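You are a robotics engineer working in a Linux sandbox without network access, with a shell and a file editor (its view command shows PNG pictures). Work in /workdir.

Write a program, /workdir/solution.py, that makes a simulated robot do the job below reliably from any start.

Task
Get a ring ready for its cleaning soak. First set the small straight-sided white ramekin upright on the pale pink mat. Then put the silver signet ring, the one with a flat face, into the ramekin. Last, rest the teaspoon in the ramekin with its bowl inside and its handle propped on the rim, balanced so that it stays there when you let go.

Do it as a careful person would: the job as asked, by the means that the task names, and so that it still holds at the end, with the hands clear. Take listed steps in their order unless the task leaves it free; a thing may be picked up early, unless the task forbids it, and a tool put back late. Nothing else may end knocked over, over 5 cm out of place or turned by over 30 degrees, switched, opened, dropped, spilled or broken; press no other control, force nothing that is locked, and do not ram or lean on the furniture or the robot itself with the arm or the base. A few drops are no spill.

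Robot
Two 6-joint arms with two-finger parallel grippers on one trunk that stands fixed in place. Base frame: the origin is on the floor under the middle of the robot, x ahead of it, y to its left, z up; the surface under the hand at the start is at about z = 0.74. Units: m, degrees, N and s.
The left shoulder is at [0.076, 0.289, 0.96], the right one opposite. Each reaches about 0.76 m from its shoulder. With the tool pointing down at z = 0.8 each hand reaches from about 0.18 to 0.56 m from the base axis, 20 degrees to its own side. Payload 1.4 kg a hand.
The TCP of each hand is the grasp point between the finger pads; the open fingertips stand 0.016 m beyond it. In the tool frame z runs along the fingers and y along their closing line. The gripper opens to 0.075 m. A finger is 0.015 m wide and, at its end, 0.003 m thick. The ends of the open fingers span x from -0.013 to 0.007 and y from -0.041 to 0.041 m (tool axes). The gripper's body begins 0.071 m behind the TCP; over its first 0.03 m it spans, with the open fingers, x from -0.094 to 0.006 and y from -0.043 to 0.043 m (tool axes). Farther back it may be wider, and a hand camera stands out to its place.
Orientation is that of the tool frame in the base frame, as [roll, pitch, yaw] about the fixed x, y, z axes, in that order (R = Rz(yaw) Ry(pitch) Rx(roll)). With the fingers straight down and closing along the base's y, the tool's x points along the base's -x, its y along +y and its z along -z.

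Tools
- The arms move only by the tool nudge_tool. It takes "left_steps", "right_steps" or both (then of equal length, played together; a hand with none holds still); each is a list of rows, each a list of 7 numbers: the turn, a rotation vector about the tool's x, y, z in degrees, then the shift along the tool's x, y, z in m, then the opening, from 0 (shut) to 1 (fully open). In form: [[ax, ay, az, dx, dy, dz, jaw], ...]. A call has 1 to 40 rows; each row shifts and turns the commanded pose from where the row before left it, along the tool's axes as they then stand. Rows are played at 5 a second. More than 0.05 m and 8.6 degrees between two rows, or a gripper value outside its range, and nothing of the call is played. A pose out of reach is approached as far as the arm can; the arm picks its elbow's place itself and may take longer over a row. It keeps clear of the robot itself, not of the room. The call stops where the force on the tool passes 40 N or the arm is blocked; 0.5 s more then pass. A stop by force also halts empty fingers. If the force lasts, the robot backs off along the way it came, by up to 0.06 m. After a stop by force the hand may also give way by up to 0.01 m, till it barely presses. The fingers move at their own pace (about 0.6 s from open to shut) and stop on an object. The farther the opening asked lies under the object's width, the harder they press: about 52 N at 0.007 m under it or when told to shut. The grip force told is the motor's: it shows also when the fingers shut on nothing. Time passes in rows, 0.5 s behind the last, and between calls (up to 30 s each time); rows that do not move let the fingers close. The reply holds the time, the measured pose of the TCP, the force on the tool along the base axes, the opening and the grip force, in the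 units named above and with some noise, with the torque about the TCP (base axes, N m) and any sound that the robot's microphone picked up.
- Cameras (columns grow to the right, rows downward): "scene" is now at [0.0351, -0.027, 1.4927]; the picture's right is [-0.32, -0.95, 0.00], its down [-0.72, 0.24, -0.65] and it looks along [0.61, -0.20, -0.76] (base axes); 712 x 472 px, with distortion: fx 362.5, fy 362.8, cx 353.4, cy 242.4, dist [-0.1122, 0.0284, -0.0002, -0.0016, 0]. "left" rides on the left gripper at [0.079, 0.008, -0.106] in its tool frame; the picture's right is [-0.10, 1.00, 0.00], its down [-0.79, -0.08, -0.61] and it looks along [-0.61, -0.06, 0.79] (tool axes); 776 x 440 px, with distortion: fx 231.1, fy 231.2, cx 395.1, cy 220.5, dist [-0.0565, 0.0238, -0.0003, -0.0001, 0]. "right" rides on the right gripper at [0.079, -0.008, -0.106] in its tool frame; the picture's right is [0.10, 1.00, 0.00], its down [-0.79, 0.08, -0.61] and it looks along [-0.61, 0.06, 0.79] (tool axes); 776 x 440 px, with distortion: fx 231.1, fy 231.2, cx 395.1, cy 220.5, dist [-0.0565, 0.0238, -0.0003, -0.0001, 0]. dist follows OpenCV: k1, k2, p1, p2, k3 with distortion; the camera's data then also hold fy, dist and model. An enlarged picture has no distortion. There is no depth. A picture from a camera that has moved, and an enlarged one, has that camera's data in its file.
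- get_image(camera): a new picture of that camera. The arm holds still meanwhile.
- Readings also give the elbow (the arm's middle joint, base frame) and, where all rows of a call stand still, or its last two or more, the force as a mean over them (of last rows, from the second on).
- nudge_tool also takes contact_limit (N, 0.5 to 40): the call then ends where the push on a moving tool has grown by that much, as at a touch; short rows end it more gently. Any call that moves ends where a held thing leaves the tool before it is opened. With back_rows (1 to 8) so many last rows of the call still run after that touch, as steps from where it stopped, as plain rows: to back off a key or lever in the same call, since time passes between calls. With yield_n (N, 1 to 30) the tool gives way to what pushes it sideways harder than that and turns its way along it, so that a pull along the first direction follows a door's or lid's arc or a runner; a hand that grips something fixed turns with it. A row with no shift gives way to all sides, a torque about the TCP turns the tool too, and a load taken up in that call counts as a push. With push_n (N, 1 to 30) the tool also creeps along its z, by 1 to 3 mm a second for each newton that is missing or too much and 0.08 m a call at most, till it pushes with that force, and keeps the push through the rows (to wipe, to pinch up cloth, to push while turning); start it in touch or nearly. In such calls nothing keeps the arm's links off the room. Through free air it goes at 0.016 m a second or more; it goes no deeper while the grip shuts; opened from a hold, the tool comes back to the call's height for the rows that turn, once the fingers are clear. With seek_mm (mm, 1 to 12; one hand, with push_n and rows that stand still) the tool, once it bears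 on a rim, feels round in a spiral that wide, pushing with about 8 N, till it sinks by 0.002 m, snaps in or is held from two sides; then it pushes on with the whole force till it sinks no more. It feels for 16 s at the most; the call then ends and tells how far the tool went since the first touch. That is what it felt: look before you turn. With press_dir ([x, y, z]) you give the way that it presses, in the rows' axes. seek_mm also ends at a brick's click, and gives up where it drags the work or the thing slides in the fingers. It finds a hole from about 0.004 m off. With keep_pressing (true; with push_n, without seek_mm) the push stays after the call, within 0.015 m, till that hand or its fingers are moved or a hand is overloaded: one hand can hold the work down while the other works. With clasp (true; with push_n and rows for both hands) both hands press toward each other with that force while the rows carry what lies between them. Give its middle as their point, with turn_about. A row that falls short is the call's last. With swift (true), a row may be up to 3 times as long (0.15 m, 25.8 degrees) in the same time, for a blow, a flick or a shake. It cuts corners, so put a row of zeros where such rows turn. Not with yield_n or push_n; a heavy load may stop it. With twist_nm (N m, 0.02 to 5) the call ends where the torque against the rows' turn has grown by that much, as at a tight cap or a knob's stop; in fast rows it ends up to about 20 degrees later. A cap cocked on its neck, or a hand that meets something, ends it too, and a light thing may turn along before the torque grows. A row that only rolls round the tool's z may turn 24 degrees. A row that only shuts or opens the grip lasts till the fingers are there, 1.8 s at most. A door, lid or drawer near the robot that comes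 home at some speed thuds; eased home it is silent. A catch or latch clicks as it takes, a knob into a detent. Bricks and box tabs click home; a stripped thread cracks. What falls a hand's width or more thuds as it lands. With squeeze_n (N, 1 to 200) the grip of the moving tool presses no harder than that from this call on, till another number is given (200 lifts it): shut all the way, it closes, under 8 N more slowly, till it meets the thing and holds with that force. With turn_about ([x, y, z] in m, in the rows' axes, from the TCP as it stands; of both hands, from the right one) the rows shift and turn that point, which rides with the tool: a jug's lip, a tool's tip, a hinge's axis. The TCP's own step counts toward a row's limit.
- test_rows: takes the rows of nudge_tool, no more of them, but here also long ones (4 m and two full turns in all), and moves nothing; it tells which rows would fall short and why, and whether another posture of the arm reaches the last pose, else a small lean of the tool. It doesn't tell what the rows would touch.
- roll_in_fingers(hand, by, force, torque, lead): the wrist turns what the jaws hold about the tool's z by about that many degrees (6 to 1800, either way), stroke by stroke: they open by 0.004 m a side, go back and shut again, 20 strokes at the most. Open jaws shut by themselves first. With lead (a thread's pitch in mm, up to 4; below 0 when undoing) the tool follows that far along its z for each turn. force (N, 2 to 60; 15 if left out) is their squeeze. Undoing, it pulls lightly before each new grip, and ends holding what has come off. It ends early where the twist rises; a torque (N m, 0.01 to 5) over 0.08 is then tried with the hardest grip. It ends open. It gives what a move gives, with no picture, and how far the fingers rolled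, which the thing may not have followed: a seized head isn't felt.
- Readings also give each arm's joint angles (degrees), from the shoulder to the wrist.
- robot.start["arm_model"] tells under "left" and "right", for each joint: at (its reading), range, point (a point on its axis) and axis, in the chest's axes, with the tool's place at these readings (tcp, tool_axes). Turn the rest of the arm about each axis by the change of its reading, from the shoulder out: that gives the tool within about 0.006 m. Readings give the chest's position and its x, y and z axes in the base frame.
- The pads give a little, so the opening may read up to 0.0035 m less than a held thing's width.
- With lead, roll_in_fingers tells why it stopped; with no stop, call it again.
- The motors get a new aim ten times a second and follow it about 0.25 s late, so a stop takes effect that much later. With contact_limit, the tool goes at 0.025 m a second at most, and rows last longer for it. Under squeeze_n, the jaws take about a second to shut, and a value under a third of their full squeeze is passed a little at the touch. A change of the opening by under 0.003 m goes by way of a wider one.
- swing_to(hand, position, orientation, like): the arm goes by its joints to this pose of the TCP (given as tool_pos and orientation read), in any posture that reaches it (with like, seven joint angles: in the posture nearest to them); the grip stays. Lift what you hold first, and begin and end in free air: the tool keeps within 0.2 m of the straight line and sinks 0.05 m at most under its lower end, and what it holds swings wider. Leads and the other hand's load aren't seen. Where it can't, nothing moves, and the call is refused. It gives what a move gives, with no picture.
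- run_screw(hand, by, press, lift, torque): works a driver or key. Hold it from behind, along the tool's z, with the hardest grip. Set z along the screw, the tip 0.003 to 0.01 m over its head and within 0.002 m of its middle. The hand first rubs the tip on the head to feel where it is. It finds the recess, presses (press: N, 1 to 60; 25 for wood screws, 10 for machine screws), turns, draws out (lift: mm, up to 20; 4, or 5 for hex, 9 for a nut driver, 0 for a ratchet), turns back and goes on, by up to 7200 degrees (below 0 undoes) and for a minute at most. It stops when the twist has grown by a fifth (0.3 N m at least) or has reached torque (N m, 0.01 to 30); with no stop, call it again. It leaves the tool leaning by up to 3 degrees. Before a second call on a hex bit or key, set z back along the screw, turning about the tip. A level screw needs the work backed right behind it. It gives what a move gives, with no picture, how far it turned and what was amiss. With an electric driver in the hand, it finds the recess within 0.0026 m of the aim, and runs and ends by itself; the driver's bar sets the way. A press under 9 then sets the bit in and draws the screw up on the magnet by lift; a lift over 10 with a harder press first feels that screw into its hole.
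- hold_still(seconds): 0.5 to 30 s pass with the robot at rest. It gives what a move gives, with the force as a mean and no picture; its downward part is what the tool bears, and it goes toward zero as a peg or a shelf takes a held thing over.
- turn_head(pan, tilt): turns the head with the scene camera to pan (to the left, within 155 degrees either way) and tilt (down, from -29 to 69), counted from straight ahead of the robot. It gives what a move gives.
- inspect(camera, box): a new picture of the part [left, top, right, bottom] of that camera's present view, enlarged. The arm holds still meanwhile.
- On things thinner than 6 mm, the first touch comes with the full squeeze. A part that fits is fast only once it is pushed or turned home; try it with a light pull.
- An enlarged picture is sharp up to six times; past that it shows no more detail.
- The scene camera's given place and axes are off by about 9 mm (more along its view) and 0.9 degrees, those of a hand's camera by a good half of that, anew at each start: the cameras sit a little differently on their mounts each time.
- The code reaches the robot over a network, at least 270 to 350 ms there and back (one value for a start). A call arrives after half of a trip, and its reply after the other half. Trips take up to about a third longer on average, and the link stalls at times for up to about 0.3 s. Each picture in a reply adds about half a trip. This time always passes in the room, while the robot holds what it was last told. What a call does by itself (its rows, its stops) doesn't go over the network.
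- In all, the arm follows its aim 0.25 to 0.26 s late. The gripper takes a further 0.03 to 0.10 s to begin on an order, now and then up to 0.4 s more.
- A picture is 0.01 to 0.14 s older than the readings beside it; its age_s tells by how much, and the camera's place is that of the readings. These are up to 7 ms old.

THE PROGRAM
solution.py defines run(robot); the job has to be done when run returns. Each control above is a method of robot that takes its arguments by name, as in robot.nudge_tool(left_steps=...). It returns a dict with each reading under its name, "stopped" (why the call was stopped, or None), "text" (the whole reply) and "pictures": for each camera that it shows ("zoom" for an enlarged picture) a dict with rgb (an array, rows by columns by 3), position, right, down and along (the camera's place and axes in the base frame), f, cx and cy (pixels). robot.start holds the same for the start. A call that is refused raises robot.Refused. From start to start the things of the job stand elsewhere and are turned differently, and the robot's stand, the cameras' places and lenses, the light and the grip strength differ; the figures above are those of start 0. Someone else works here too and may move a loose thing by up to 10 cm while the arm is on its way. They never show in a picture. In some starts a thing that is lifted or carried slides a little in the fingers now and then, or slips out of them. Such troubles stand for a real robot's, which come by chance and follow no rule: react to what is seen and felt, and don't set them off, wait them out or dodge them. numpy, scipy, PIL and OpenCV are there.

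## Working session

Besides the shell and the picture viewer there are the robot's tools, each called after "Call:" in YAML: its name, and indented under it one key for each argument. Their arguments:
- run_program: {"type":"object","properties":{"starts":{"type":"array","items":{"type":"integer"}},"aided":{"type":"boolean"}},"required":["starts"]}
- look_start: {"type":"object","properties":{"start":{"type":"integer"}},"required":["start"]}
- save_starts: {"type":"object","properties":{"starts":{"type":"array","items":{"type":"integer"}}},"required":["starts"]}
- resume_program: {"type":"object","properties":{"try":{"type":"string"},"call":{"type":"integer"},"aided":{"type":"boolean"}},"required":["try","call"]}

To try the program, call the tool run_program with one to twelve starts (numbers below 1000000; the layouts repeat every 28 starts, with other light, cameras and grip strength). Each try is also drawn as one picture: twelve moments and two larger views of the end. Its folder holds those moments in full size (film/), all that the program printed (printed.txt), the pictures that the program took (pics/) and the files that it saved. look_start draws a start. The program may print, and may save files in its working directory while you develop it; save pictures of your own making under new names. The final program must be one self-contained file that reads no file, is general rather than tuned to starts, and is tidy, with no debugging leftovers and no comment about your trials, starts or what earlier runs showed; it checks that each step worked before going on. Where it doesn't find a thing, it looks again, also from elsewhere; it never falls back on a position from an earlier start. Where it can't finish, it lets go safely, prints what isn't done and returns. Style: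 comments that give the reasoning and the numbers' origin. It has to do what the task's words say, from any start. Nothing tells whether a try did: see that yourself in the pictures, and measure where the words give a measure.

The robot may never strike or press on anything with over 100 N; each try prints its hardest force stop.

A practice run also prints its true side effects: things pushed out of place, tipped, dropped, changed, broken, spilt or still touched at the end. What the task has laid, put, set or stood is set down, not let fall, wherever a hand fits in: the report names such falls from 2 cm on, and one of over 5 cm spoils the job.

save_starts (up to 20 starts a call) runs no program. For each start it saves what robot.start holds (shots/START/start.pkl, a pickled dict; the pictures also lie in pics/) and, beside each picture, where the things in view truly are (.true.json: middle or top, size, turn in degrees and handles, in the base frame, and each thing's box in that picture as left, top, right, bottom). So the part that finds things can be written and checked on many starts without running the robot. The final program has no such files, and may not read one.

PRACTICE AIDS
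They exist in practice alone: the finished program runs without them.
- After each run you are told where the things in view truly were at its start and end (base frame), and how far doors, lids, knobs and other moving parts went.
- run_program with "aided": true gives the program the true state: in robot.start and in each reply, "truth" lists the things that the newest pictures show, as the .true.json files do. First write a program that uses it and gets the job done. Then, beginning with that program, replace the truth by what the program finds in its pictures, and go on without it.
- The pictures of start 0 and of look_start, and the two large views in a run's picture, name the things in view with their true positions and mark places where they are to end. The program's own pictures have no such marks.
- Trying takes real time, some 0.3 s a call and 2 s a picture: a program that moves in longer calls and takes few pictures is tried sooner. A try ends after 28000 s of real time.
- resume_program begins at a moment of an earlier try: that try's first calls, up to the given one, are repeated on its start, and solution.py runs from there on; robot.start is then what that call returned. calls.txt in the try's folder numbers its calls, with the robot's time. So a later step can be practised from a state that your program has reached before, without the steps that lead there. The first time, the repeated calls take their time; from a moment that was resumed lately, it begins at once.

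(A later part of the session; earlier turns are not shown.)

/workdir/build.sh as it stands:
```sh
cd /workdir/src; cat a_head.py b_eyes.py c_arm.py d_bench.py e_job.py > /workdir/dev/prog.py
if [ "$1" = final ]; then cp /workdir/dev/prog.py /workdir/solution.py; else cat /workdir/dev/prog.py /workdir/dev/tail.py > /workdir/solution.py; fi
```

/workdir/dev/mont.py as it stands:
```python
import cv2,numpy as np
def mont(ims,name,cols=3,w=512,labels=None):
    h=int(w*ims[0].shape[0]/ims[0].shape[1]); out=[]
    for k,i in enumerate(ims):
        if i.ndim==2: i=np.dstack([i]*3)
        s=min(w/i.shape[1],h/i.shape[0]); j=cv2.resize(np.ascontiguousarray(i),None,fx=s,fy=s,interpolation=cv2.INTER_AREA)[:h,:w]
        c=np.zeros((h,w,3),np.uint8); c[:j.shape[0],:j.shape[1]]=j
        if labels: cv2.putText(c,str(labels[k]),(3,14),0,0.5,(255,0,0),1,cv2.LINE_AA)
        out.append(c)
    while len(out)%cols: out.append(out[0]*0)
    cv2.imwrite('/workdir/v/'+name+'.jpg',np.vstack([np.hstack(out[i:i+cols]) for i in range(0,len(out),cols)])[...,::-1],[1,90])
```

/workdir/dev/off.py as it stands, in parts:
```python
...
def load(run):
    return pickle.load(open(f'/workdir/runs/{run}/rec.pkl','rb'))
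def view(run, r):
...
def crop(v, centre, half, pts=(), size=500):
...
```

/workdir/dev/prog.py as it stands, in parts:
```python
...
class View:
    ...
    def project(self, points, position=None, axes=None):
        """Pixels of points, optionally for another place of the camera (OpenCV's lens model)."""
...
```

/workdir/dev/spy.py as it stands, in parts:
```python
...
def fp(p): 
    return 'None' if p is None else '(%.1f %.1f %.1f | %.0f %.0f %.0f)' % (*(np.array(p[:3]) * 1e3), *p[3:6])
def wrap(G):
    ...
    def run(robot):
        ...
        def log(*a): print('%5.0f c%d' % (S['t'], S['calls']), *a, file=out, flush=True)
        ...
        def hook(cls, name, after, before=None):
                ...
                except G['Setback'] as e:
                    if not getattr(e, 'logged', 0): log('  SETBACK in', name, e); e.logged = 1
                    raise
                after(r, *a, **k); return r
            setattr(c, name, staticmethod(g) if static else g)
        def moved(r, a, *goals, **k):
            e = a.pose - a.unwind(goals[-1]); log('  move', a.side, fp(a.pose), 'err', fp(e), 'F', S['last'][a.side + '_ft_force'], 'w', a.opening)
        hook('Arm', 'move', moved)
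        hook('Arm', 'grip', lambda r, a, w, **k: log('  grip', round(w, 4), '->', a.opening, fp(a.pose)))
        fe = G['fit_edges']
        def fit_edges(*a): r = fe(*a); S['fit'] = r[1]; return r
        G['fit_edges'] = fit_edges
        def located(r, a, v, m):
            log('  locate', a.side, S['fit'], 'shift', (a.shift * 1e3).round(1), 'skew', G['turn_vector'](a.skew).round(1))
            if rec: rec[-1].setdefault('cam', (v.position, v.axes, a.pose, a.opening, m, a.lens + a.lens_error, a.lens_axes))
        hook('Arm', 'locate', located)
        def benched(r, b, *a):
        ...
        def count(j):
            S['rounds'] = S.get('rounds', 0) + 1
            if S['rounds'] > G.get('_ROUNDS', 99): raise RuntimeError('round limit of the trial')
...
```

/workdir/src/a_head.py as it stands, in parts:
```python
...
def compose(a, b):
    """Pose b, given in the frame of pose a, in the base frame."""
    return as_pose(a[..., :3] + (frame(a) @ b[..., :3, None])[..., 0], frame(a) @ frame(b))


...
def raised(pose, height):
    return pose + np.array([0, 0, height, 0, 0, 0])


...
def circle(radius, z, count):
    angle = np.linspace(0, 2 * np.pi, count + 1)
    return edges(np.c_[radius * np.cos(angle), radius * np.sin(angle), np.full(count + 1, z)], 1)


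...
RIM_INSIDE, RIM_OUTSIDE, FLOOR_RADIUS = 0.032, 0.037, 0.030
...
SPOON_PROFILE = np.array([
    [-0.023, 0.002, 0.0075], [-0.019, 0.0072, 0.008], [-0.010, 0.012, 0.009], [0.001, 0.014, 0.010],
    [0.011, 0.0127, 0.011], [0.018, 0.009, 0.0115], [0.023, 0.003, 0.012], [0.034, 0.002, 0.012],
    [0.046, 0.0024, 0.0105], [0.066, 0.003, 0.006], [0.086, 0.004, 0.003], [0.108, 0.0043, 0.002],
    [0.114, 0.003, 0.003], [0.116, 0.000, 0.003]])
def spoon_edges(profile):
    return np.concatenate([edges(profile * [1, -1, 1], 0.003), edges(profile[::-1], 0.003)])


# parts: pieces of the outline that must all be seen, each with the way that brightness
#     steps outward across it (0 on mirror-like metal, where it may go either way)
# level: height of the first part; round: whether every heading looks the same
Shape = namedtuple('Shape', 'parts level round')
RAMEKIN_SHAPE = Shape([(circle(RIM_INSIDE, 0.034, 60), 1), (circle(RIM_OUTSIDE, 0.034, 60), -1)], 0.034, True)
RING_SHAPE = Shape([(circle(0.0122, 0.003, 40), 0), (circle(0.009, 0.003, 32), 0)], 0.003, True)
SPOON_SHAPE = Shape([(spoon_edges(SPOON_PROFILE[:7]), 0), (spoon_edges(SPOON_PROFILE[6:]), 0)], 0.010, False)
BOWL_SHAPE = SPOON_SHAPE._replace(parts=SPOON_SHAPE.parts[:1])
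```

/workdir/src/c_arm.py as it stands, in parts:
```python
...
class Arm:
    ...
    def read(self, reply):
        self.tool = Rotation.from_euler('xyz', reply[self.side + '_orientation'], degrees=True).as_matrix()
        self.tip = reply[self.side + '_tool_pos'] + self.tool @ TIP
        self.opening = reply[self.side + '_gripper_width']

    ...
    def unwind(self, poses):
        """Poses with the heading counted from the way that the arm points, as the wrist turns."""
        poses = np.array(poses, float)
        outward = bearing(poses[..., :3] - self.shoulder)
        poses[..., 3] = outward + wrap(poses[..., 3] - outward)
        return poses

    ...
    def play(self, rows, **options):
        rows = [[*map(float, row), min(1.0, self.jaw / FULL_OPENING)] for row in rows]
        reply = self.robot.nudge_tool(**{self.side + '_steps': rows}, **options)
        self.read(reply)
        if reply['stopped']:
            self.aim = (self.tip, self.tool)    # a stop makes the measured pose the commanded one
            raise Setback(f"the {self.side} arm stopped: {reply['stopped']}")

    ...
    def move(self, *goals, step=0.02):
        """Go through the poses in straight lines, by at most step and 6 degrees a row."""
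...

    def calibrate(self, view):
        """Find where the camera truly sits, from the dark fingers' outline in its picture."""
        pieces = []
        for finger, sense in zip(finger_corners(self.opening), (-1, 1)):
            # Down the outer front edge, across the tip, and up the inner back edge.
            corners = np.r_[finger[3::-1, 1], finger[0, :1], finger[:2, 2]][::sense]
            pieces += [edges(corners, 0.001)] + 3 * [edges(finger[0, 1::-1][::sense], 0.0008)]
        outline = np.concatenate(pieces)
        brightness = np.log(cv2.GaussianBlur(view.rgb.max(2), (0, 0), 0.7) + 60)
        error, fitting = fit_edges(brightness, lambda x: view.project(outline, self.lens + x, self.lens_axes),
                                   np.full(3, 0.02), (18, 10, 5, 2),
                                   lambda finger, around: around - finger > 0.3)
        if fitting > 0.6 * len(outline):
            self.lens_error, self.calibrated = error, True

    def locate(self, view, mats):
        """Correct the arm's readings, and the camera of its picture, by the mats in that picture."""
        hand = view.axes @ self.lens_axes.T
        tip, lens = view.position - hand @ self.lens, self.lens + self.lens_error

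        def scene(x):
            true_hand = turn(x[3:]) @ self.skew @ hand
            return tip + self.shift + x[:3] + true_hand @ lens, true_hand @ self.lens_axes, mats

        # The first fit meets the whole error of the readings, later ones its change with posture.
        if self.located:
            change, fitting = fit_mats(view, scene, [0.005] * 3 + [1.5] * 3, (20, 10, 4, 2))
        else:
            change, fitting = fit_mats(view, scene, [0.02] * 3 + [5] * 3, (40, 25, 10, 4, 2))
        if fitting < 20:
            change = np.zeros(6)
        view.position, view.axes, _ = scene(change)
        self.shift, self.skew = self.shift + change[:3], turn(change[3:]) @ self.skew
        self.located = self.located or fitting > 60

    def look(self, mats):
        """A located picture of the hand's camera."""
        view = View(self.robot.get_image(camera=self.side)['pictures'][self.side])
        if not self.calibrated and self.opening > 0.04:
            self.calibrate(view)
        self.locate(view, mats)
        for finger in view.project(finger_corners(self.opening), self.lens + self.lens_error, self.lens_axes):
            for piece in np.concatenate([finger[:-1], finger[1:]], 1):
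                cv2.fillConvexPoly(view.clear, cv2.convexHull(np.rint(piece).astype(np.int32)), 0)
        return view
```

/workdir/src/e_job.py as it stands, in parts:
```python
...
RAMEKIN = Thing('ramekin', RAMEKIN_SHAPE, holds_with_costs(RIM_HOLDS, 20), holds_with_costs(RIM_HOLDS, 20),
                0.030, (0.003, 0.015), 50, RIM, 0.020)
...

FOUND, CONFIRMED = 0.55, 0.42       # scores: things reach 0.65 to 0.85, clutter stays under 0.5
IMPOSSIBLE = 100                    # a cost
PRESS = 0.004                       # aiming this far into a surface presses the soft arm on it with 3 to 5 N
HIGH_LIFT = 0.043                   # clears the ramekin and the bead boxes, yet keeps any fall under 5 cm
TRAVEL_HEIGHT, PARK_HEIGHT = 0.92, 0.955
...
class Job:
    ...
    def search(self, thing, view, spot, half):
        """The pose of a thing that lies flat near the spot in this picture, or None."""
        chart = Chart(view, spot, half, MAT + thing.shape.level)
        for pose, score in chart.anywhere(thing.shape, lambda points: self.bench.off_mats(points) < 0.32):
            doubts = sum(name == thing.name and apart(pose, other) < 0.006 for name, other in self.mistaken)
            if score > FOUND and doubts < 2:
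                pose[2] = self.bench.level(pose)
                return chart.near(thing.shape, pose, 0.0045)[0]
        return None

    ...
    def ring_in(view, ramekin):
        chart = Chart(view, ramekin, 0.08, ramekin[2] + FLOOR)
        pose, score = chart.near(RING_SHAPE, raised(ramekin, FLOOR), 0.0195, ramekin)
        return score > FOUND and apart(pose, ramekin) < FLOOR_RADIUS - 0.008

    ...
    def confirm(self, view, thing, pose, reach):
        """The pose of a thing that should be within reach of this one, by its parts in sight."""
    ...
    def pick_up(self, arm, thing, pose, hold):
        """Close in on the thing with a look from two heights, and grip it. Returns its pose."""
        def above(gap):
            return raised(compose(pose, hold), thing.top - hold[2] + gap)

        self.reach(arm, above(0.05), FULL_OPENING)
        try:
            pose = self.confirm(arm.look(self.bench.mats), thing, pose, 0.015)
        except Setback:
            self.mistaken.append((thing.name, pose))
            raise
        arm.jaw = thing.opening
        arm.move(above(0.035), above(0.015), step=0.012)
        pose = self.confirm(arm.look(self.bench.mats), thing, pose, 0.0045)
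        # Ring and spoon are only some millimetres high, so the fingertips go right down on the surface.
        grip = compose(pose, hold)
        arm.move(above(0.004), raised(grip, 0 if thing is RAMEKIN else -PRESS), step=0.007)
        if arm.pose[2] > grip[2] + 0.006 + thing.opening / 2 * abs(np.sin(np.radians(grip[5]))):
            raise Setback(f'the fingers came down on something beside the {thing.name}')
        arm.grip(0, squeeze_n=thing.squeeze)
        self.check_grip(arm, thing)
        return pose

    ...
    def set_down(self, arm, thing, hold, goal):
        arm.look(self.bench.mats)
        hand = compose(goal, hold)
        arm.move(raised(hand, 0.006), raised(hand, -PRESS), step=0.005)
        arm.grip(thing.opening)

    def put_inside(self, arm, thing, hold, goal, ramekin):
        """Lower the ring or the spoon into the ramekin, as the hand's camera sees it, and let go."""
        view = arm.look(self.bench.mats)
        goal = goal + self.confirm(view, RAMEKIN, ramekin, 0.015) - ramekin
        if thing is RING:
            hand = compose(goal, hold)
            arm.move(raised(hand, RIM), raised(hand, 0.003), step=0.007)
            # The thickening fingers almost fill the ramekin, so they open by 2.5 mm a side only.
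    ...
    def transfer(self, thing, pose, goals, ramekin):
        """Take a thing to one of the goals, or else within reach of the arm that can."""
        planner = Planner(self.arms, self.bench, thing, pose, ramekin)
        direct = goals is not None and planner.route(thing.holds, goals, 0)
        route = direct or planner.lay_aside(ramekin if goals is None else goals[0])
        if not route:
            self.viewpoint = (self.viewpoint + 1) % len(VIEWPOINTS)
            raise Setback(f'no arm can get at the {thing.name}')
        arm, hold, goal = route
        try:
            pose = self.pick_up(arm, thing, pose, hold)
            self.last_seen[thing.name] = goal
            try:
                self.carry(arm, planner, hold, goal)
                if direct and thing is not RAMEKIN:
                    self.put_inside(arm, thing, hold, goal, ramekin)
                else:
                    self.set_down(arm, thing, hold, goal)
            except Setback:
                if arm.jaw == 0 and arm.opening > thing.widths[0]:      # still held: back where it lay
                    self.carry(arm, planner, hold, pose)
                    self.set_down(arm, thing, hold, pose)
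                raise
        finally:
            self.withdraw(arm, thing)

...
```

View /workdir/v/a.jpg

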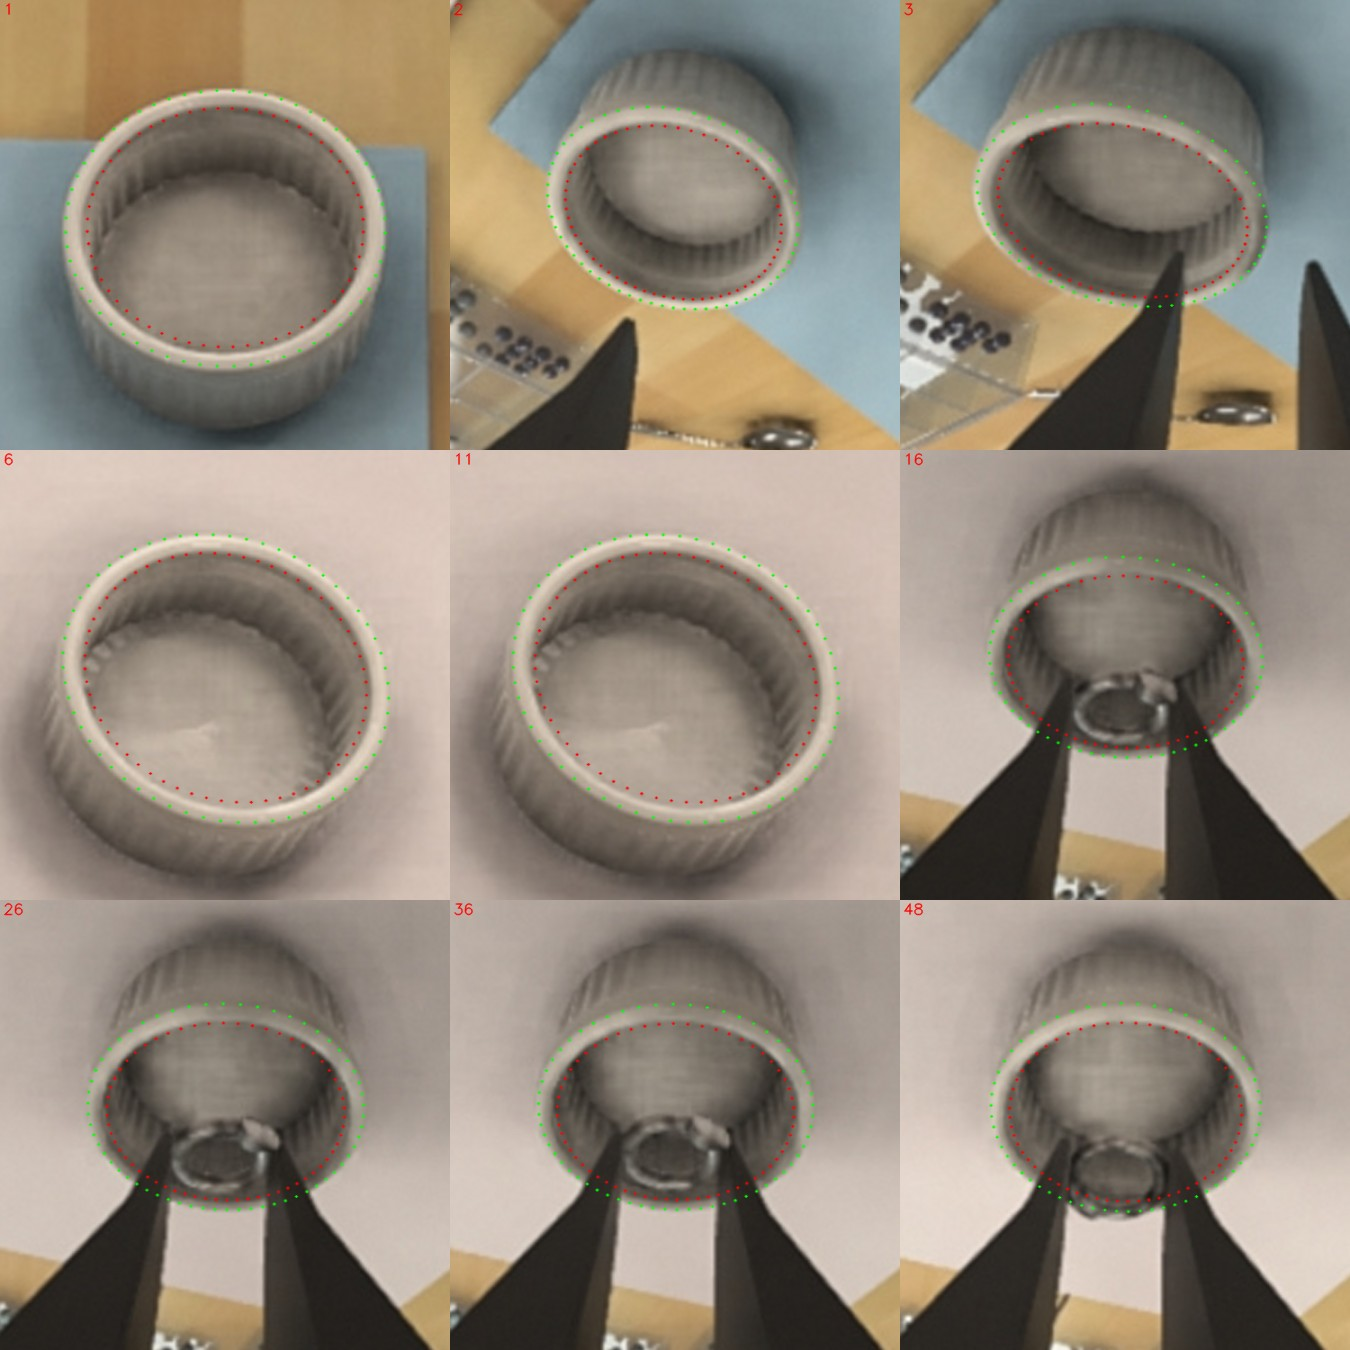

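```bash
cd /workdir; tail -1 runs/011_start15/out.txt; python3 - <<'E'
import re
def sub(f,a,b,n=1):
    s=open('src/'+f).read(); assert s.count(a)>=1,(f,a); open('src/'+f,'w').write(s.replace(a,b) if n==0 else s.replace(a,b,n))
sub('a_head.py',"""#     steps outward across it (0 on mirror-like metal, where it may go either way)
# level: height of the first part; round: whether every heading looks the same
Shape = namedtuple('Shape', 'parts level round')
RAMEKIN_SHAPE = Shape([(circle(RIM_INSIDE, 0.034, 60), 1), (circle(RIM_OUTSIDE, 0.034, 60), -1)], 0.034, True)
RING_SHAPE = Shape([(circle(0.0122, 0.003, 40), 0), (circle(0.009, 0.003, 32), 0)], 0.003, True)
SPOON_SHAPE = Shape([(spoon_edges(SPOON_PROFILE[:7]), 0), (spoon_edges(SPOON_PROFILE[6:]), 0)], 0.010, False)
""","""#     steps outward across it (0 where it may go either way, as on mirror-like metal)
# level: height of the first part; round: whether every heading looks the same
# least: the score that a search takes for it, between its own (0.6 to 0.85) and clutter's
Shape = namedtuple('Shape', 'parts level round least')
RAMEKIN_SHAPE = Shape([(circle(RIM_INSIDE, 0.034, 60), 1), (circle(RIM_OUTSIDE, 0.034, 60), 0)], 0.034, True, 0.45)
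RING_SHAPE = Shape([(circle(0.0122, 0.003, 40), 0), (circle(0.009, 0.003, 32), 0)], 0.003, True, 0.55)
SPOON_SHAPE = Shape([(spoon_edges(SPOON_PROFILE[:7]), 0), (spoon_edges(SPOON_PROFILE[6:]), 0)], 0.010, False, 0.55)
""")
sub('e_job.py',"if score > FOUND and doubts < 2:","if score > thing.shape.least and doubts < 2:")
sub('e_job.py',"return score > FOUND and apart","return score > RING_SHAPE.least and apart")
sub('e_job.py',"FOUND, CONFIRMED = 0.55, 0.42       # scores: things reach 0.65 to 0.85, clutter stays under 0.5\n","CONFIRMED = 0.42                    # a score that will do where a thing is expected\n")
sub('e_job.py',"PRESS = 0.004                       # aiming this far into a surface presses the soft arm on it with 3 to 5 N\n","")
sub('c_arm.py',"""    def calibrate(self, view):""","""    def touch_down(self, pose):
        \"\"\"Go down to a pose at which something should bear on a surface, and on until it does.

        A hand that bears stops following its aim. The soft arm presses with about 1 N per mm.
        \"\"\"
        self.move(raised(pose, 0.005), pose, step=0.007)
        for _ in range(4):
            height, (tip, tool) = self.tip[2], self.aim
            self.aim = (tip - [0, 0, 0.003], tool)
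            self.play([np.r_[0, 0, 0, -0.003 * tool[2]]])
            if height - self.tip[2] < 0.0012:
                break

    def calibrate(self, view):""")
sub('c_arm.py',"""        # The first fit meets the whole error of the readings, later ones its change with posture.
        if self.located:
""","""        # The first fit meets the whole error of the readings, later ones its change with posture.
        if mats is None:
            fitting = 0
        elif self.located:
""")
sub('c_arm.py',"""    def look(self, mats):
        \"\"\"A located picture of the hand's camera.\"\"\"""","""    def look(self, mats=None):
        \"\"\"A picture of the hand's camera; with the mats' poses it also locates the arm anew.\"\"\"""")
sub('e_job.py',"""        arm.jaw = thing.opening
        arm.move(above(0.035), above(0.015), step=0.012)
        pose = self.confirm(arm.look(self.bench.mats), thing, pose, 0.0045)
        # Ring and spoon are only some millimetres high, so the fingertips go right down on the surface.
        grip = compose(pose, hold)
        arm.move(above(0.004), raised(grip, 0 if thing is RAMEKIN else -PRESS), step=0.007)
""","""        arm.grip(thing.opening)
        arm.move(above(0.035), above(0.015), step=0.012)
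        pose = self.confirm(arm.look(), thing, pose, 0.0045)
        grip = compose(pose, hold)
        if thing is RAMEKIN:
            arm.move(above(0.004), grip, step=0.007)
        else:                           # only some millimetres high, so the fingertips go right down
            arm.touch_down(grip)
""")
sub('e_job.py',"""        hand = compose(goal, hold)
        arm.move(raised(hand, 0.006), raised(hand, -PRESS), step=0.005)
        arm.grip(thing.opening)
""","""        arm.touch_down(compose(goal, hold))
        arm.grip(thing.opening)
""")
sub('e_job.py',"""                    self.set_down(arm, thing, hold, pose)
                raise""","""                    self.set_down(arm, thing, hold, pose)
                    self.last_seen[thing.name] = pose
                raise""")
s=open('dev/spy.py').read()
s=s.replace("        hook('Arm', 'grip',","        hook('Arm', 'touch_down', lambda r, a, p: log('  touched', fp(a.pose), 'err', fp(a.pose - a.unwind(p)), 'F', S['last'][a.side + '_ft_force']))\n        hook('Arm', 'grip',")
s=s.replace("log('  locate', a.side, S['fit'],","m is None or log('  locate', a.side, S['fit'],")
open('dev/spy.py','w').write(s)
E
bash build.sh; python3 -c "
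import sys; sys.path.insert(0,'dev'); import prog"
```

```text
  247 c127 END real 629 s
```

Call:
run_program:
  starts: [15]
  aided: true

```text
start 15: the program ran to its end; ended at 178 s after 93 calls; force stops 0; side effects: none; picture: runs/012_start15/film.png
truly, at the start (base frame, m): bead dish middle [0.434, -0.014, 0.761], turned 17.0 degrees; pink bead mat middle [0.388, -0.248, 0.742], turned 89.0 degrees; silver signet ring middle [0.396, 0.126, 0.748], turned 171.0 degrees; bead spoon middle [0.567, 0.111, 0.747], turned 139.0 degrees; short ruler middle [0.3, -0.235, 0.745], turned 88.0 degrees; long ruler middle [0.32, 0.118, 0.745], turned 95.0 degrees; blue bead mat middle [0.358, 0.118, 0.742], turned 89.0 degrees; spring bead stopper middle [0.417, 0.2, 0.749], turned 90.0 degrees; spring bead stopper middle [0.417, 0.26, 0.749], turned 90.0 degrees; silver loop earring middle [0.403, -0.406, 1.122], turned 90.0 degrees; silver disc earring middle [0.369, -0.459, 1.134], turned 90.0 degrees; wire script pendant middle [0.366, -0.481, 1.108], turned 90.0 degrees; far bead box lid middle [0.679, -0.06, 0.778], turned to -0.0 degrees (shut 0.0, open 115.0); purple bracelet middle [0.63, 0.345, 0.852], turned 90.0 degrees; beaded tassel earring middle [0.342, -0.511, 0.832], turned 90.0 degrees; branch earring stand middle [0.332, -0.486, 0.966], turned 90.0 degrees
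truly, at the end (base frame, m): bead dish middle [0.383, -0.229, 0.761], turned -2.0 degrees; pink bead mat middle [0.388, -0.248, 0.742], turned 89.0 degrees; silver signet ring middle [0.383, -0.229, 0.756], turned 142.0 degrees; bead spoon middle [0.424, -0.222, 0.779], turned -159.0 degrees; short ruler middle [0.3, -0.235, 0.745], turned 88.0 degrees; silver loop earring middle [0.403, -0.406, 1.122], turned 90.0 degrees; silver disc earring middle [0.369, -0.459, 1.134], turned 90.0 degrees; wire script pendant middle [0.366, -0.481, 1.108], turned 90.0 degrees; beaded tassel earring middle [0.342, -0.511, 0.832], turned 90.0 degrees; branch earring stand middle [0.332, -0.486, 0.966], turned 90.0 degrees; spring bead stopper middle [0.417, 0.26, 0.749], turned 90.0 degrees; measuring jug middle [0.46, 0.59, 0.812], turned 30.0 degrees; long ruler middle [0.32, 0.119, 0.745], turned 95.0 degrees; rear top drawer middle [0.377, -0.349, 0.609], slid to 0.0 (shut 0.0, open 0.305); spring bead stopper middle [0.417, 0.2, 0.749], turned 90.0 degrees; blue bead mat middle [0.358, 0.118, 0.742], turned 89.0 degrees
truly, parts that move: far bead box lid turns from 0 (shut) to 115 (open) degrees: -0 at the start, -0 to -0 on the way, -0 at the end; rear top drawer slides from 0 (shut) to 305 (open) mm: 0 at the start, 0 to 0 on the way, 0 at the end; red link turns from 0 (shut) to 75 (open) degrees: 0 at the start, 0 to 0 on the way, 0 at the end; near bead box lid turns from 0 (shut) to 115 (open) degrees: -0 at the start, -0 to -0 on the way, -0 at the end
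Looking again, as the right arm stopped: stopped in row 10 (right hand): the held thing left the tool; the commanded pose is now the measured one.
Done: the ramekin is on the pink mat, with the ring in it and the spoon propped on its rim.
```

View /workdir/runs/012_start15/film.png

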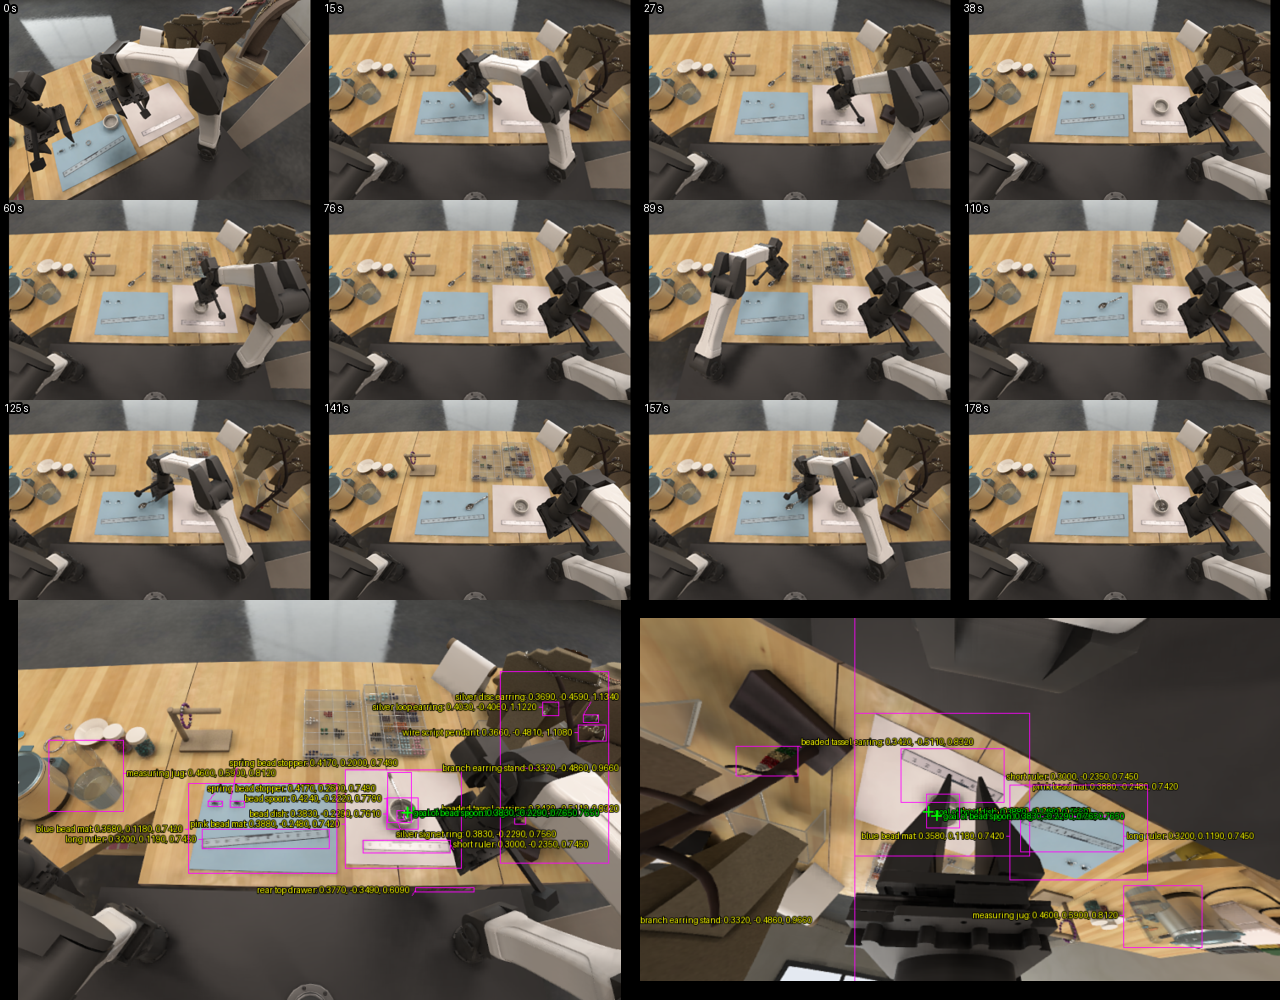

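```bash
cd /workdir; grep -v "  pic \|anywhere" runs/012_start15/out.txt | cut -c1-150 | sed -n 12,200p
```

```text
   15 c6   move right (411.4 16.8 827.0 | 45 20 0) err (-2.2 -0.2 -2.0 | 0 -0 0) F [-5.6, -5.0, 0.3] w 0.0749
   15 c7   locate right 142 shift [4.4 8.1 0.4] skew [-1.2 -1.4 -1.3]
   15 c7   fit ramekin 0.66 (439.0 -5.1 744.0 | 0 0 0)
   17 c8   grip 0.03 -> 0.03 (410.7 18.6 828.2 | 45 20 1)
   19 c9   move right (415.6 17.2 791.5 | 45 20 0) err (0.0 -1.0 -2.5 | -0 -0 0) F [-0.4, 0.0, 1.8] w 0.03
   19 c10   fit ramekin 0.68 (438.0 -6.4 744.0 | 0 0 0)
   22 c11   move right (412.6 16.3 755.0 | 45 20 0) err (-2.0 -0.6 -3.0 | -0 -0 0) F [0.5, 0.3, 1.9] w 0.03
   23 c12       TRUE ramekin (0.433, -0.016, 0.762) 13.0 0
   23 c12   grip 0 -> 0.0067 (413.3 15.8 754.9 | 45 20 -0)
   27 c13       TRUE ramekin (0.383, -0.228, 0.782) -1.0 2
   27 c13   move right (370.5 -190.9 775.3 | 30 19 0) err (-4.6 -0.8 -2.7 | 0 -1 0) F [4.8, 3.2, -3.8] w 0.0067
   27 c14   locate right 239 shift [3.8 8.2 1.7] skew [-1.2 -0.8 -1.1]
   30 c15       TRUE ramekin (0.383, -0.229, 0.762) -2.0 1
   30 c15   move right (368.8 -191.1 755.9 | 30 19 0) err (-6.2 -1.0 -2.1 | 0 -1 0) F [0.8, 0.9, 1.5] w 0.0067
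   31 c16   touched (369.1 -191.5 755.6 | 30 19 0) err (-5.9 -1.4 -2.4 | -0 -1 0) F [-2.2, -0.7, 4.2]
   32 c17       TRUE ramekin (0.383, -0.229, 0.761) -2.0 0
   32 c17   grip 0.03 -> 0.0296 (369.0 -191.0 755.9 | 30 19 0)
   34 c18   move right (369.0 -190.8 817.1 | 30 19 0) err (-0.0 0.2 -1.9 | 0 -0 0) F [-0.5, -1.0, -2.9] w 0.0296
   34 c18 STEP False 3
   37 c19   move right (177.5 -257.8 956.4 | 20 1 -0) err (-0.1 -0.6 1.4 | -0 1 -0) F [1.0, -1.7, 2.0] w 0.0197
   37 c20 BENCH 359 (362.9 126.7 744.0 | 89 0 0) (392.3 -238.1 744.0 | 88 0 0)
   37 c21   fit ramekin 0.65 (385.0 -219.9 744.0 | 0 0 0)
   37 c22   fit spoon2 0.10 (396.3 -227.1 753.5 | -96 22 0)
   37 c22   fit spoon2 0.13 (397.1 -215.2 788.0 | 106 -22 0)
   37 c22   fit ring 0.16 (399.0 -217.1 749.0 | 0 0 0)
   37 c23   fit ring 0.69 (400.1 133.8 744.0 | 0 0 0)
   37 c23 TRANSFER ring (400.1 133.8 744.0 | 0 0 0)
   37 c23   ROUTE ring ('right', 'hold', '(0.0 0.0 1.6 | 45 15 0)', 'goal', '(385.0 -219.9 749.0 | 330 0 0)')
   46 c24   move right (398.9 131.9 798.6 | 45 14 -0) err (-1.2 -2.0 -3.4 | 0 -1 -0) F [-8.5, -11.4, -0.2] w 0.075
   46 c25   locate right 110 shift [ 5.2  8.9 -0.8] skew [-1.  -1.9 -1.2]
   46 c25   fit ring 0.65 (401.4 134.8 744.0 | 0 0 0)
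   49 c26   grip 0.042 -> 0.0419 (398.8 131.1 793.0 | 45 15 -1)
   50 c27   move right (401.5 133.9 763.8 | 45 15 0) err (0.1 -1.0 -3.2 | -0 0 0) F [-2.2, -2.3, 2.1] w 0.0419
   50 c28   fit ring 0.67 (402.6 134.3 744.0 | 0 0 0)
   52 c29   move right (400.2 132.2 747.0 | 45 14 -0) err (-2.4 -2.1 1.5 | -0 -1 -0) F [5.6, 8.0, 3.8] w 0.0419
   54 c30   touched (400.4 131.8 746.5 | 45 14 -0) err (-2.3 -2.6 1.0 | -0 -1 -0) F [-1.3, -1.2, 3.7]
   55 c31       TRUE ring (0.397, 0.126, 0.748) 172.0 3
   55 c31   grip 0 -> 0.0268 (400.1 134.3 746.3 | 45 15 0)
   60 c32       TRUE ring (0.381, -0.229, 0.798) 142.0 4
   60 c32   move right (384.2 -218.9 793.0 | 15 15 0) err (-0.8 1.0 -0.6 | 0 -0 0) F [5.3, 2.1, -2.0] w 0.0268
   60 c33       TRUE ring (0.381, -0.229, 0.798) 142.0 3
   60 c33   locate right 188 shift [4.2 9.9 1.7] skew [-1.4 -0.9 -1. ]
   60 c33   fit ramekin 0.65 (386.8 -219.1 744.0 | 0 0 0)
   63 c34       TRUE ring (0.383, -0.229, 0.756) 142.0 3
   63 c34   move right (385.0 -218.4 753.9 | 15 15 0) err (-1.8 0.8 0.3 | 0 -0 0) F [0.1, 0.2, 4.1] w 0.0268
   65 c35       TRUE ring (0.384, -0.229, 0.756) 142.0 0
   65 c35   grip 0.0338 -> 0.0338 (385.2 -218.2 754.4 | 15 15 -0)
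   67 c36   move right (383.8 -218.5 815.6 | 15 15 -0) err (-1.4 -0.3 -3.4 | -0 -0 0) F [0.7, -0.5, -1.9] w 0.0338
   67 c36 STEP False 2
   70 c37   move right (176.1 -256.9 955.3 | 20 0 -0) err (-1.5 0.3 0.3 | -0 0 -0) F [1.6, -1.4, 1.1] w 0.0195
   70 c38 BENCH 359 (362.9 126.8 744.0 | 89 0 0) (392.3 -238.0 744.0 | 88 0 0)
   70 c39   fit ramekin 0.68 (385.3 -220.0 744.0 | 0 0 0)
   70 c40   fit spoon2 0.16 (379.4 -222.1 753.5 | -87 22 -0)
   70 c40   fit spoon2 0.15 (394.9 -210.4 788.0 | 110 -22 0)
   70 c40   fit ring 0.62 (388.0 -220.8 749.0 | 0 0 0)
   70 c42   fit spoon2 0.72 (535.6 150.0 740.0 | 319 0 0)
   70 c42 TRANSFER spoon (535.6 150.0 740.0 | 319 0 0)
   70 c42   ROUTE spoon None
   70 c42   ROUTE spoon ('left', 'hold', '(50.0 0.0 2.1 | 0 20 0)', 'goal', '(399.3 80.0 744.0 | 300 0 0)')
   83 c43   move left (568.8 118.0 799.0 | -41 19 -0) err (-4.5 0.8 -3.0 | -0 -1 -0) F [-11.7, 3.1, -0.9] w 0.0752
   83 c44   locate left 160 shift [ 3.5 11.8  3.6] skew [ 0.2 -0.6  0.3]
   83 c44   fit spoon2 0.72 (537.3 155.5 740.0 | 318 0 0)
   85 c45   grip 0.026 -> 0.0259 (568.2 124.2 801.8 | -41 19 -0)
   87 c46   move left (570.9 121.5 764.5 | -42 19 -0) err (-3.8 -0.7 -2.5 | -0 -1 -0) F [-9.2, 3.6, 1.2] w 0.0259
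   87 c47   fit spoon2 0.72 (537.1 155.2 740.0 | 318 0 0)
   89 c48   move left (569.3 123.0 744.0 | -42 19 -0) err (-5.1 1.1 2.0 | -0 -1 -0) F [-10.0, 3.9, 4.2] w 0.0259
   90 c49   touched (569.3 123.1 743.9 | -42 19 -0) err (-5.1 1.2 1.9 | -0 -1 -0) F [-7.4, 2.8, 5.9]
   93 c50       TRUE spoon (0.566, 0.11, 0.747) 138.0 2
   93 c50   grip 0 -> 0.0055 (574.5 120.6 744.2 | -42 20 -0)
   96 c51       TRUE spoon (0.417, 0.028, 0.764) 120.0 2
   96 c51   move left (424.1 35.1 762.7 | -60 20 -0) err (-0.2 -1.6 -1.3 | -0 0 -0) F [5.4, -2.5, -1.2] w 0.0055
   96 c52   locate left 164 shift [3.7 9.7 2.8] skew [ 0.4 -0.9  0.7]
   98 c53       TRUE spoon (0.415, 0.03, 0.751) 119.0 3
   98 c53   move left (422.6 36.6 748.2 | -60 20 -0) err (-1.7 -0.1 2.1 | -0 -0 -0) F [-0.5, -1.6, 3.7] w 0.0055
  100 c54   touched (422.5 36.5 748.0 | -60 20 -0) err (-1.8 -0.2 1.9 | -0 -0 -0) F [-1.2, 0.9, 6.2]
  101 c55       TRUE spoon (0.415, 0.03, 0.751) 119.0 0
  101 c55   grip 0.026 -> 0.0266 (421.6 35.6 748.6 | -60 20 -1)
  103 c56   move left (420.3 37.6 817.3 | -60 20 -1) err (-1.4 1.9 -1.7 | -0 -0 -0) F [1.4, 0.0, -2.0] w 0.0266
  103 c56 STEP False 1
  110 c57   move left (122.2 407.6 953.4 | 60 -1 0) err (-0.2 -0.7 -1.6 | -0 -1 0) F [1.0, -1.3, -1.9] w 0.0204
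  110 c58 BENCH 358 (363.1 126.6 744.0 | 89 0 0) (392.4 -238.3 744.0 | 88 0 0)
  110 c59   fit ramekin 0.68 (385.3 -220.3 744.0 | 0 0 0)
  110 c60   fit spoon2 0.15 (380.6 -227.4 753.5 | -88 22 -0)
  110 c60   fit spoon2 0.14 (394.8 -211.9 788.0 | 111 -22 0)
  110 c60   fit ring 0.63 (388.0 -221.1 749.0 | 0 0 0)
  110 c61   fit spoon2 0.73 (395.2 79.3 744.0 | 299 0 0)
  110 c61 TRANSFER spoon (395.2 79.3 744.0 | 299 0 0)
  110 c61   ROUTE spoon ('right', 'hold', '(72.0 0.0 -0.0 | 0 0 0)', 'goal', '(379.5 -221.9 753.5 | 15 22 0)')
  119 c62   move right (428.7 17.1 803.6 | -61 -0 0) err (-1.3 0.8 -2.4 | 0 -0 0) F [-7.9, -6.5, 0.5] w 0.075
  119 c63   locate right 168 shift [ 7.8  5.8 -0.8] skew [-2.3 -1.8 -0.8]
  119 c63   fit spoon2 0.69 (396.2 79.5 744.0 | 300 0 0)
  124 c64   grip 0.026 -> 0.0259 (432.3 14.3 798.6 | -61 1 0)
  125 c65   move right (429.4 16.8 766.2 | -60 -0 -0) err (-2.2 -0.0 -4.8 | 0 -0 -0) F [-6.3, -6.2, 2.1] w 0.0259
  125 c66   fit spoon2 0.68 (396.4 80.0 744.0 | 299 0 0)
  127 c67   move right (431.6 15.6 745.2 | -61 -0 -0) err (0.0 -1.6 1.2 | -0 -0 -0) F [-2.8, -1.4, 4.7] w 0.026
  128 c68   touched (431.2 16.1 745.1 | -61 -0 -0) err (-0.4 -1.1 1.1 | -0 -0 -0) F [-4.2, -4.0, 3.6]
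  130 c69   grip 0 -> 0.0069 (432.2 17.5 745.0 | -61 -0 0)
  133 c70       TRUE spoon (0.413, -0.004, 0.751) 124.0 13
  133 c70   TEXT stopped in row 10 (right hand): the held thing left the tool; the commanded pose is now the measured one
  133 c70   SETBACK in move the right arm stopped: stopped in row 10 (right hand): the held thing left the tool; the commanded pose is now the measure
  134 c71   grip 0.026 -> 0.0262 (435.4 -45.7 774.3 | -39 6 0)
  136 c72   move right (435.4 -45.8 816.8 | -39 6 0) err (-0.0 -0.1 -2.2 | -0 -0 -0) F [1.2, 0.6, -2.2] w 0.0262
  140 c73   move right (177.1 -258.2 952.4 | 20 -1 0) err (-0.5 -1.0 -2.6 | 0 -1 0) F [-2.2, 0.9, -0.8] w 0.02
  140 c74 BENCH 356 (362.6 126.1 744.0 | 89 0 0) (392.1 -238.7 744.0 | 88 0 0)
  140 c75   fit ramekin 0.69 (385.2 -220.7 744.0 | 0 0 0)
  140 c76   fit spoon2 0.17 (380.5 -227.0 753.5 | -88 22 -0)
  140 c76   fit spoon2 0.15 (394.5 -211.3 788.0 | 110 -22 0)
  140 c76   fit ring 0.62 (387.9 -221.5 749.0 | 0 0 0)
  140 c76   fit spoon2 0.61 (386.8 36.5 744.0 | 308 0 0)
  140 c76 TRANSFER spoon (386.8 36.5 744.0 | 308 0 0)
  140 c76   ROUTE spoon ('right', 'hold', '(72.0 0.0 -0.0 | 0 0 0)', 'goal', '(379.4 -222.3 753.5 | 15 22 0)')
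  149 c77   move right (428.2 -22.2 801.8 | -52 -0 -0) err (-2.7 -1.7 -4.2 | 0 -0 -0) F [-1.8, -1.2, 0.4] w 0.0747
  149 c78   locate right 179 shift [ 6.2  8.7 -1.3] skew [-2.4 -1.7 -0.5]
  149 c78   fit spoon2 0.64 (390.1 46.2 744.0 | 304 0 0)
  152 c79   grip 0.026 -> 0.0262 (427.4 -19.0 801.0 | -52 0 -0)
  154 c80   move right (429.4 -14.5 766.5 | -55 -0 -0) err (-1.4 -1.4 -4.5 | 0 -0 -0) F [-1.7, -2.3, 2.3] w 0.0262
  154 c81   fit spoon2 0.63 (389.6 46.2 744.0 | 305 0 0)
  156 c82   move right (430.7 -12.8 744.5 | -55 -0 -0) err (-0.2 0.0 0.5 | 0 -0 -0) F [0.5, -1.3, 4.4] w 0.0262
  157 c83   touched (430.7 -12.8 744.3 | -55 -0 -0) err (-0.2 0.0 0.3 | 0 -0 -0) F [-2.4, -2.5, 4.1]
  159 c84       TRUE spoon (0.414, -0.003, 0.751) 124.0 6
  159 c84   grip 0 -> 0.0068 (431.6 -11.6 744.6 | -55 -0 0)
  165 c85       TRUE spoon (0.413, -0.219, 0.82) -168.0 23
  165 c85   move right (443.8 -204.8 819.7 | 15 22 -0) err (-0.1 0.2 -3.8 | -0 -0 -0) F [-1.5, 1.5, -0.8] w 0.0068
  165 c86   locate right 173 shift [ 3.2 10.   1.5] skew [-1.3 -0.9 -1.3]
  165 c86   fit ramekin 0.57 (385.2 -220.0 744.0 | 0 0 0)
  165 c86   fit spoon1 0.67 (368.2 -213.1 796.1 | 8 22 1)
  169 c87       TRUE ring (0.382, -0.23, 0.759) 142.0 19
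  169 c87       TRUE spoon (0.424, -0.221, 0.779) -160.0 19
  169 c87   move right (450.8 -202.3 779.0 | 21 23 -0) err (2.8 0.8 0.5 | 0 1 -0) F [-6.0, -1.0, 4.3] w 0.0068
  170 c88       TRUE ring (0.383, -0.229, 0.756) 142.0 0
  170 c88       TRUE spoon (0.424, -0.222, 0.779) -159.0 20
  170 c88   grip 0.026 -> 0.0254 (450.7 -202.2 779.1 | 21 23 -0)
  172 c89   move right (449.3 -201.9 816.3 | 21 23 -0) err (-1.4 0.3 -2.7 | 0 -0 0) F [0.5, -0.2, -2.1] w 0.0254
  172 c89 STEP False 1
  176 c90   move right (177.3 -257.3 955.1 | 20 0 -0) err (-0.3 -0.0 0.1 | -0 0 -0) F [1.7, -1.2, 1.5] w 0.0196
  176 c91 BENCH 360 (363.2 126.9 744.0 | 89 0 0) (392.5 -238.0 744.0 | 88 0 0)
  176 c92   fit ramekin 0.70 (385.3 -219.8 744.0 | 0 0 0)
  176 c93   fit spoon2 0.66 (389.3 -227.3 753.5 | 22 22 0)
  176 c93   fit spoon2 0.32 (384.5 -229.2 788.0 | 22 -22 -0)
  176 c93   fit ring 0.40 (398.8 -233.8 749.0 | 0 0 0)
  176 c93 STEP True 0
  176 c93 END real 433 s
```

```bash
cd /workdir; cat > dev/show.py <<'E'
# usage: show.py run n1 n2 ... : crops with fits
import sys; sys.path.insert(0,'/workdir/dev')
from off import *
run=sys.argv[1]; R=load(run); ims=[];lab=[]
for a in sys.argv[2:]:
    bare=a.endswith('b'); r=R[int(a.rstrip('b'))]; v=view(run,r); f=r.get('fits',[])
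    if not f: ims.append(cv2.copyMakeBorder(v.rgb.astype(np.uint8),0,v.rgb.shape[1]-v.rgb.shape[0],0,0,0)); lab.append(a); continue
    pts=np.concatenate([x[3] for x in f]); px=v.project(pts); c=pts.mean(0)
    half=max(np.abs(px-v.project(c)).max()*1.15,45)
    ims.append(crop(v,c,half,[] if bare else [x[3] for x in f])); lab.append(a+' '+' '.join('%s %.2f'%(x[0],x[2]) for x in f))
mont(ims,'a',min(3,len(ims)),450,lab)
E
grep "  pic " runs/012_start15/out.txt | tail -14 | tr -s ' ' | tr '\n' ';'; python3 dev/show.py 012_start15 -1 -1b -4 -4b -5 -7
```

```text
 110 c59 pic 21 scene zoom; 110 c60 pic 22 scene zoom; 110 c61 pic 23 scene zoom; 119 c63 pic 24 right ; 125 c66 pic 25 right ; 140 c74 pic 26 scene ; 140 c75 pic 27 scene zoom; 140 c76 pic 28 scene zoom; 149 c78 pic 29 right ; 154 c81 pic 30 right ; 165 c86 pic 31 right ; 176 c91 pic 32 scene ; 176 c92 pic 33 scene zoom; 176 c93 pic 34 scene zoom;
```

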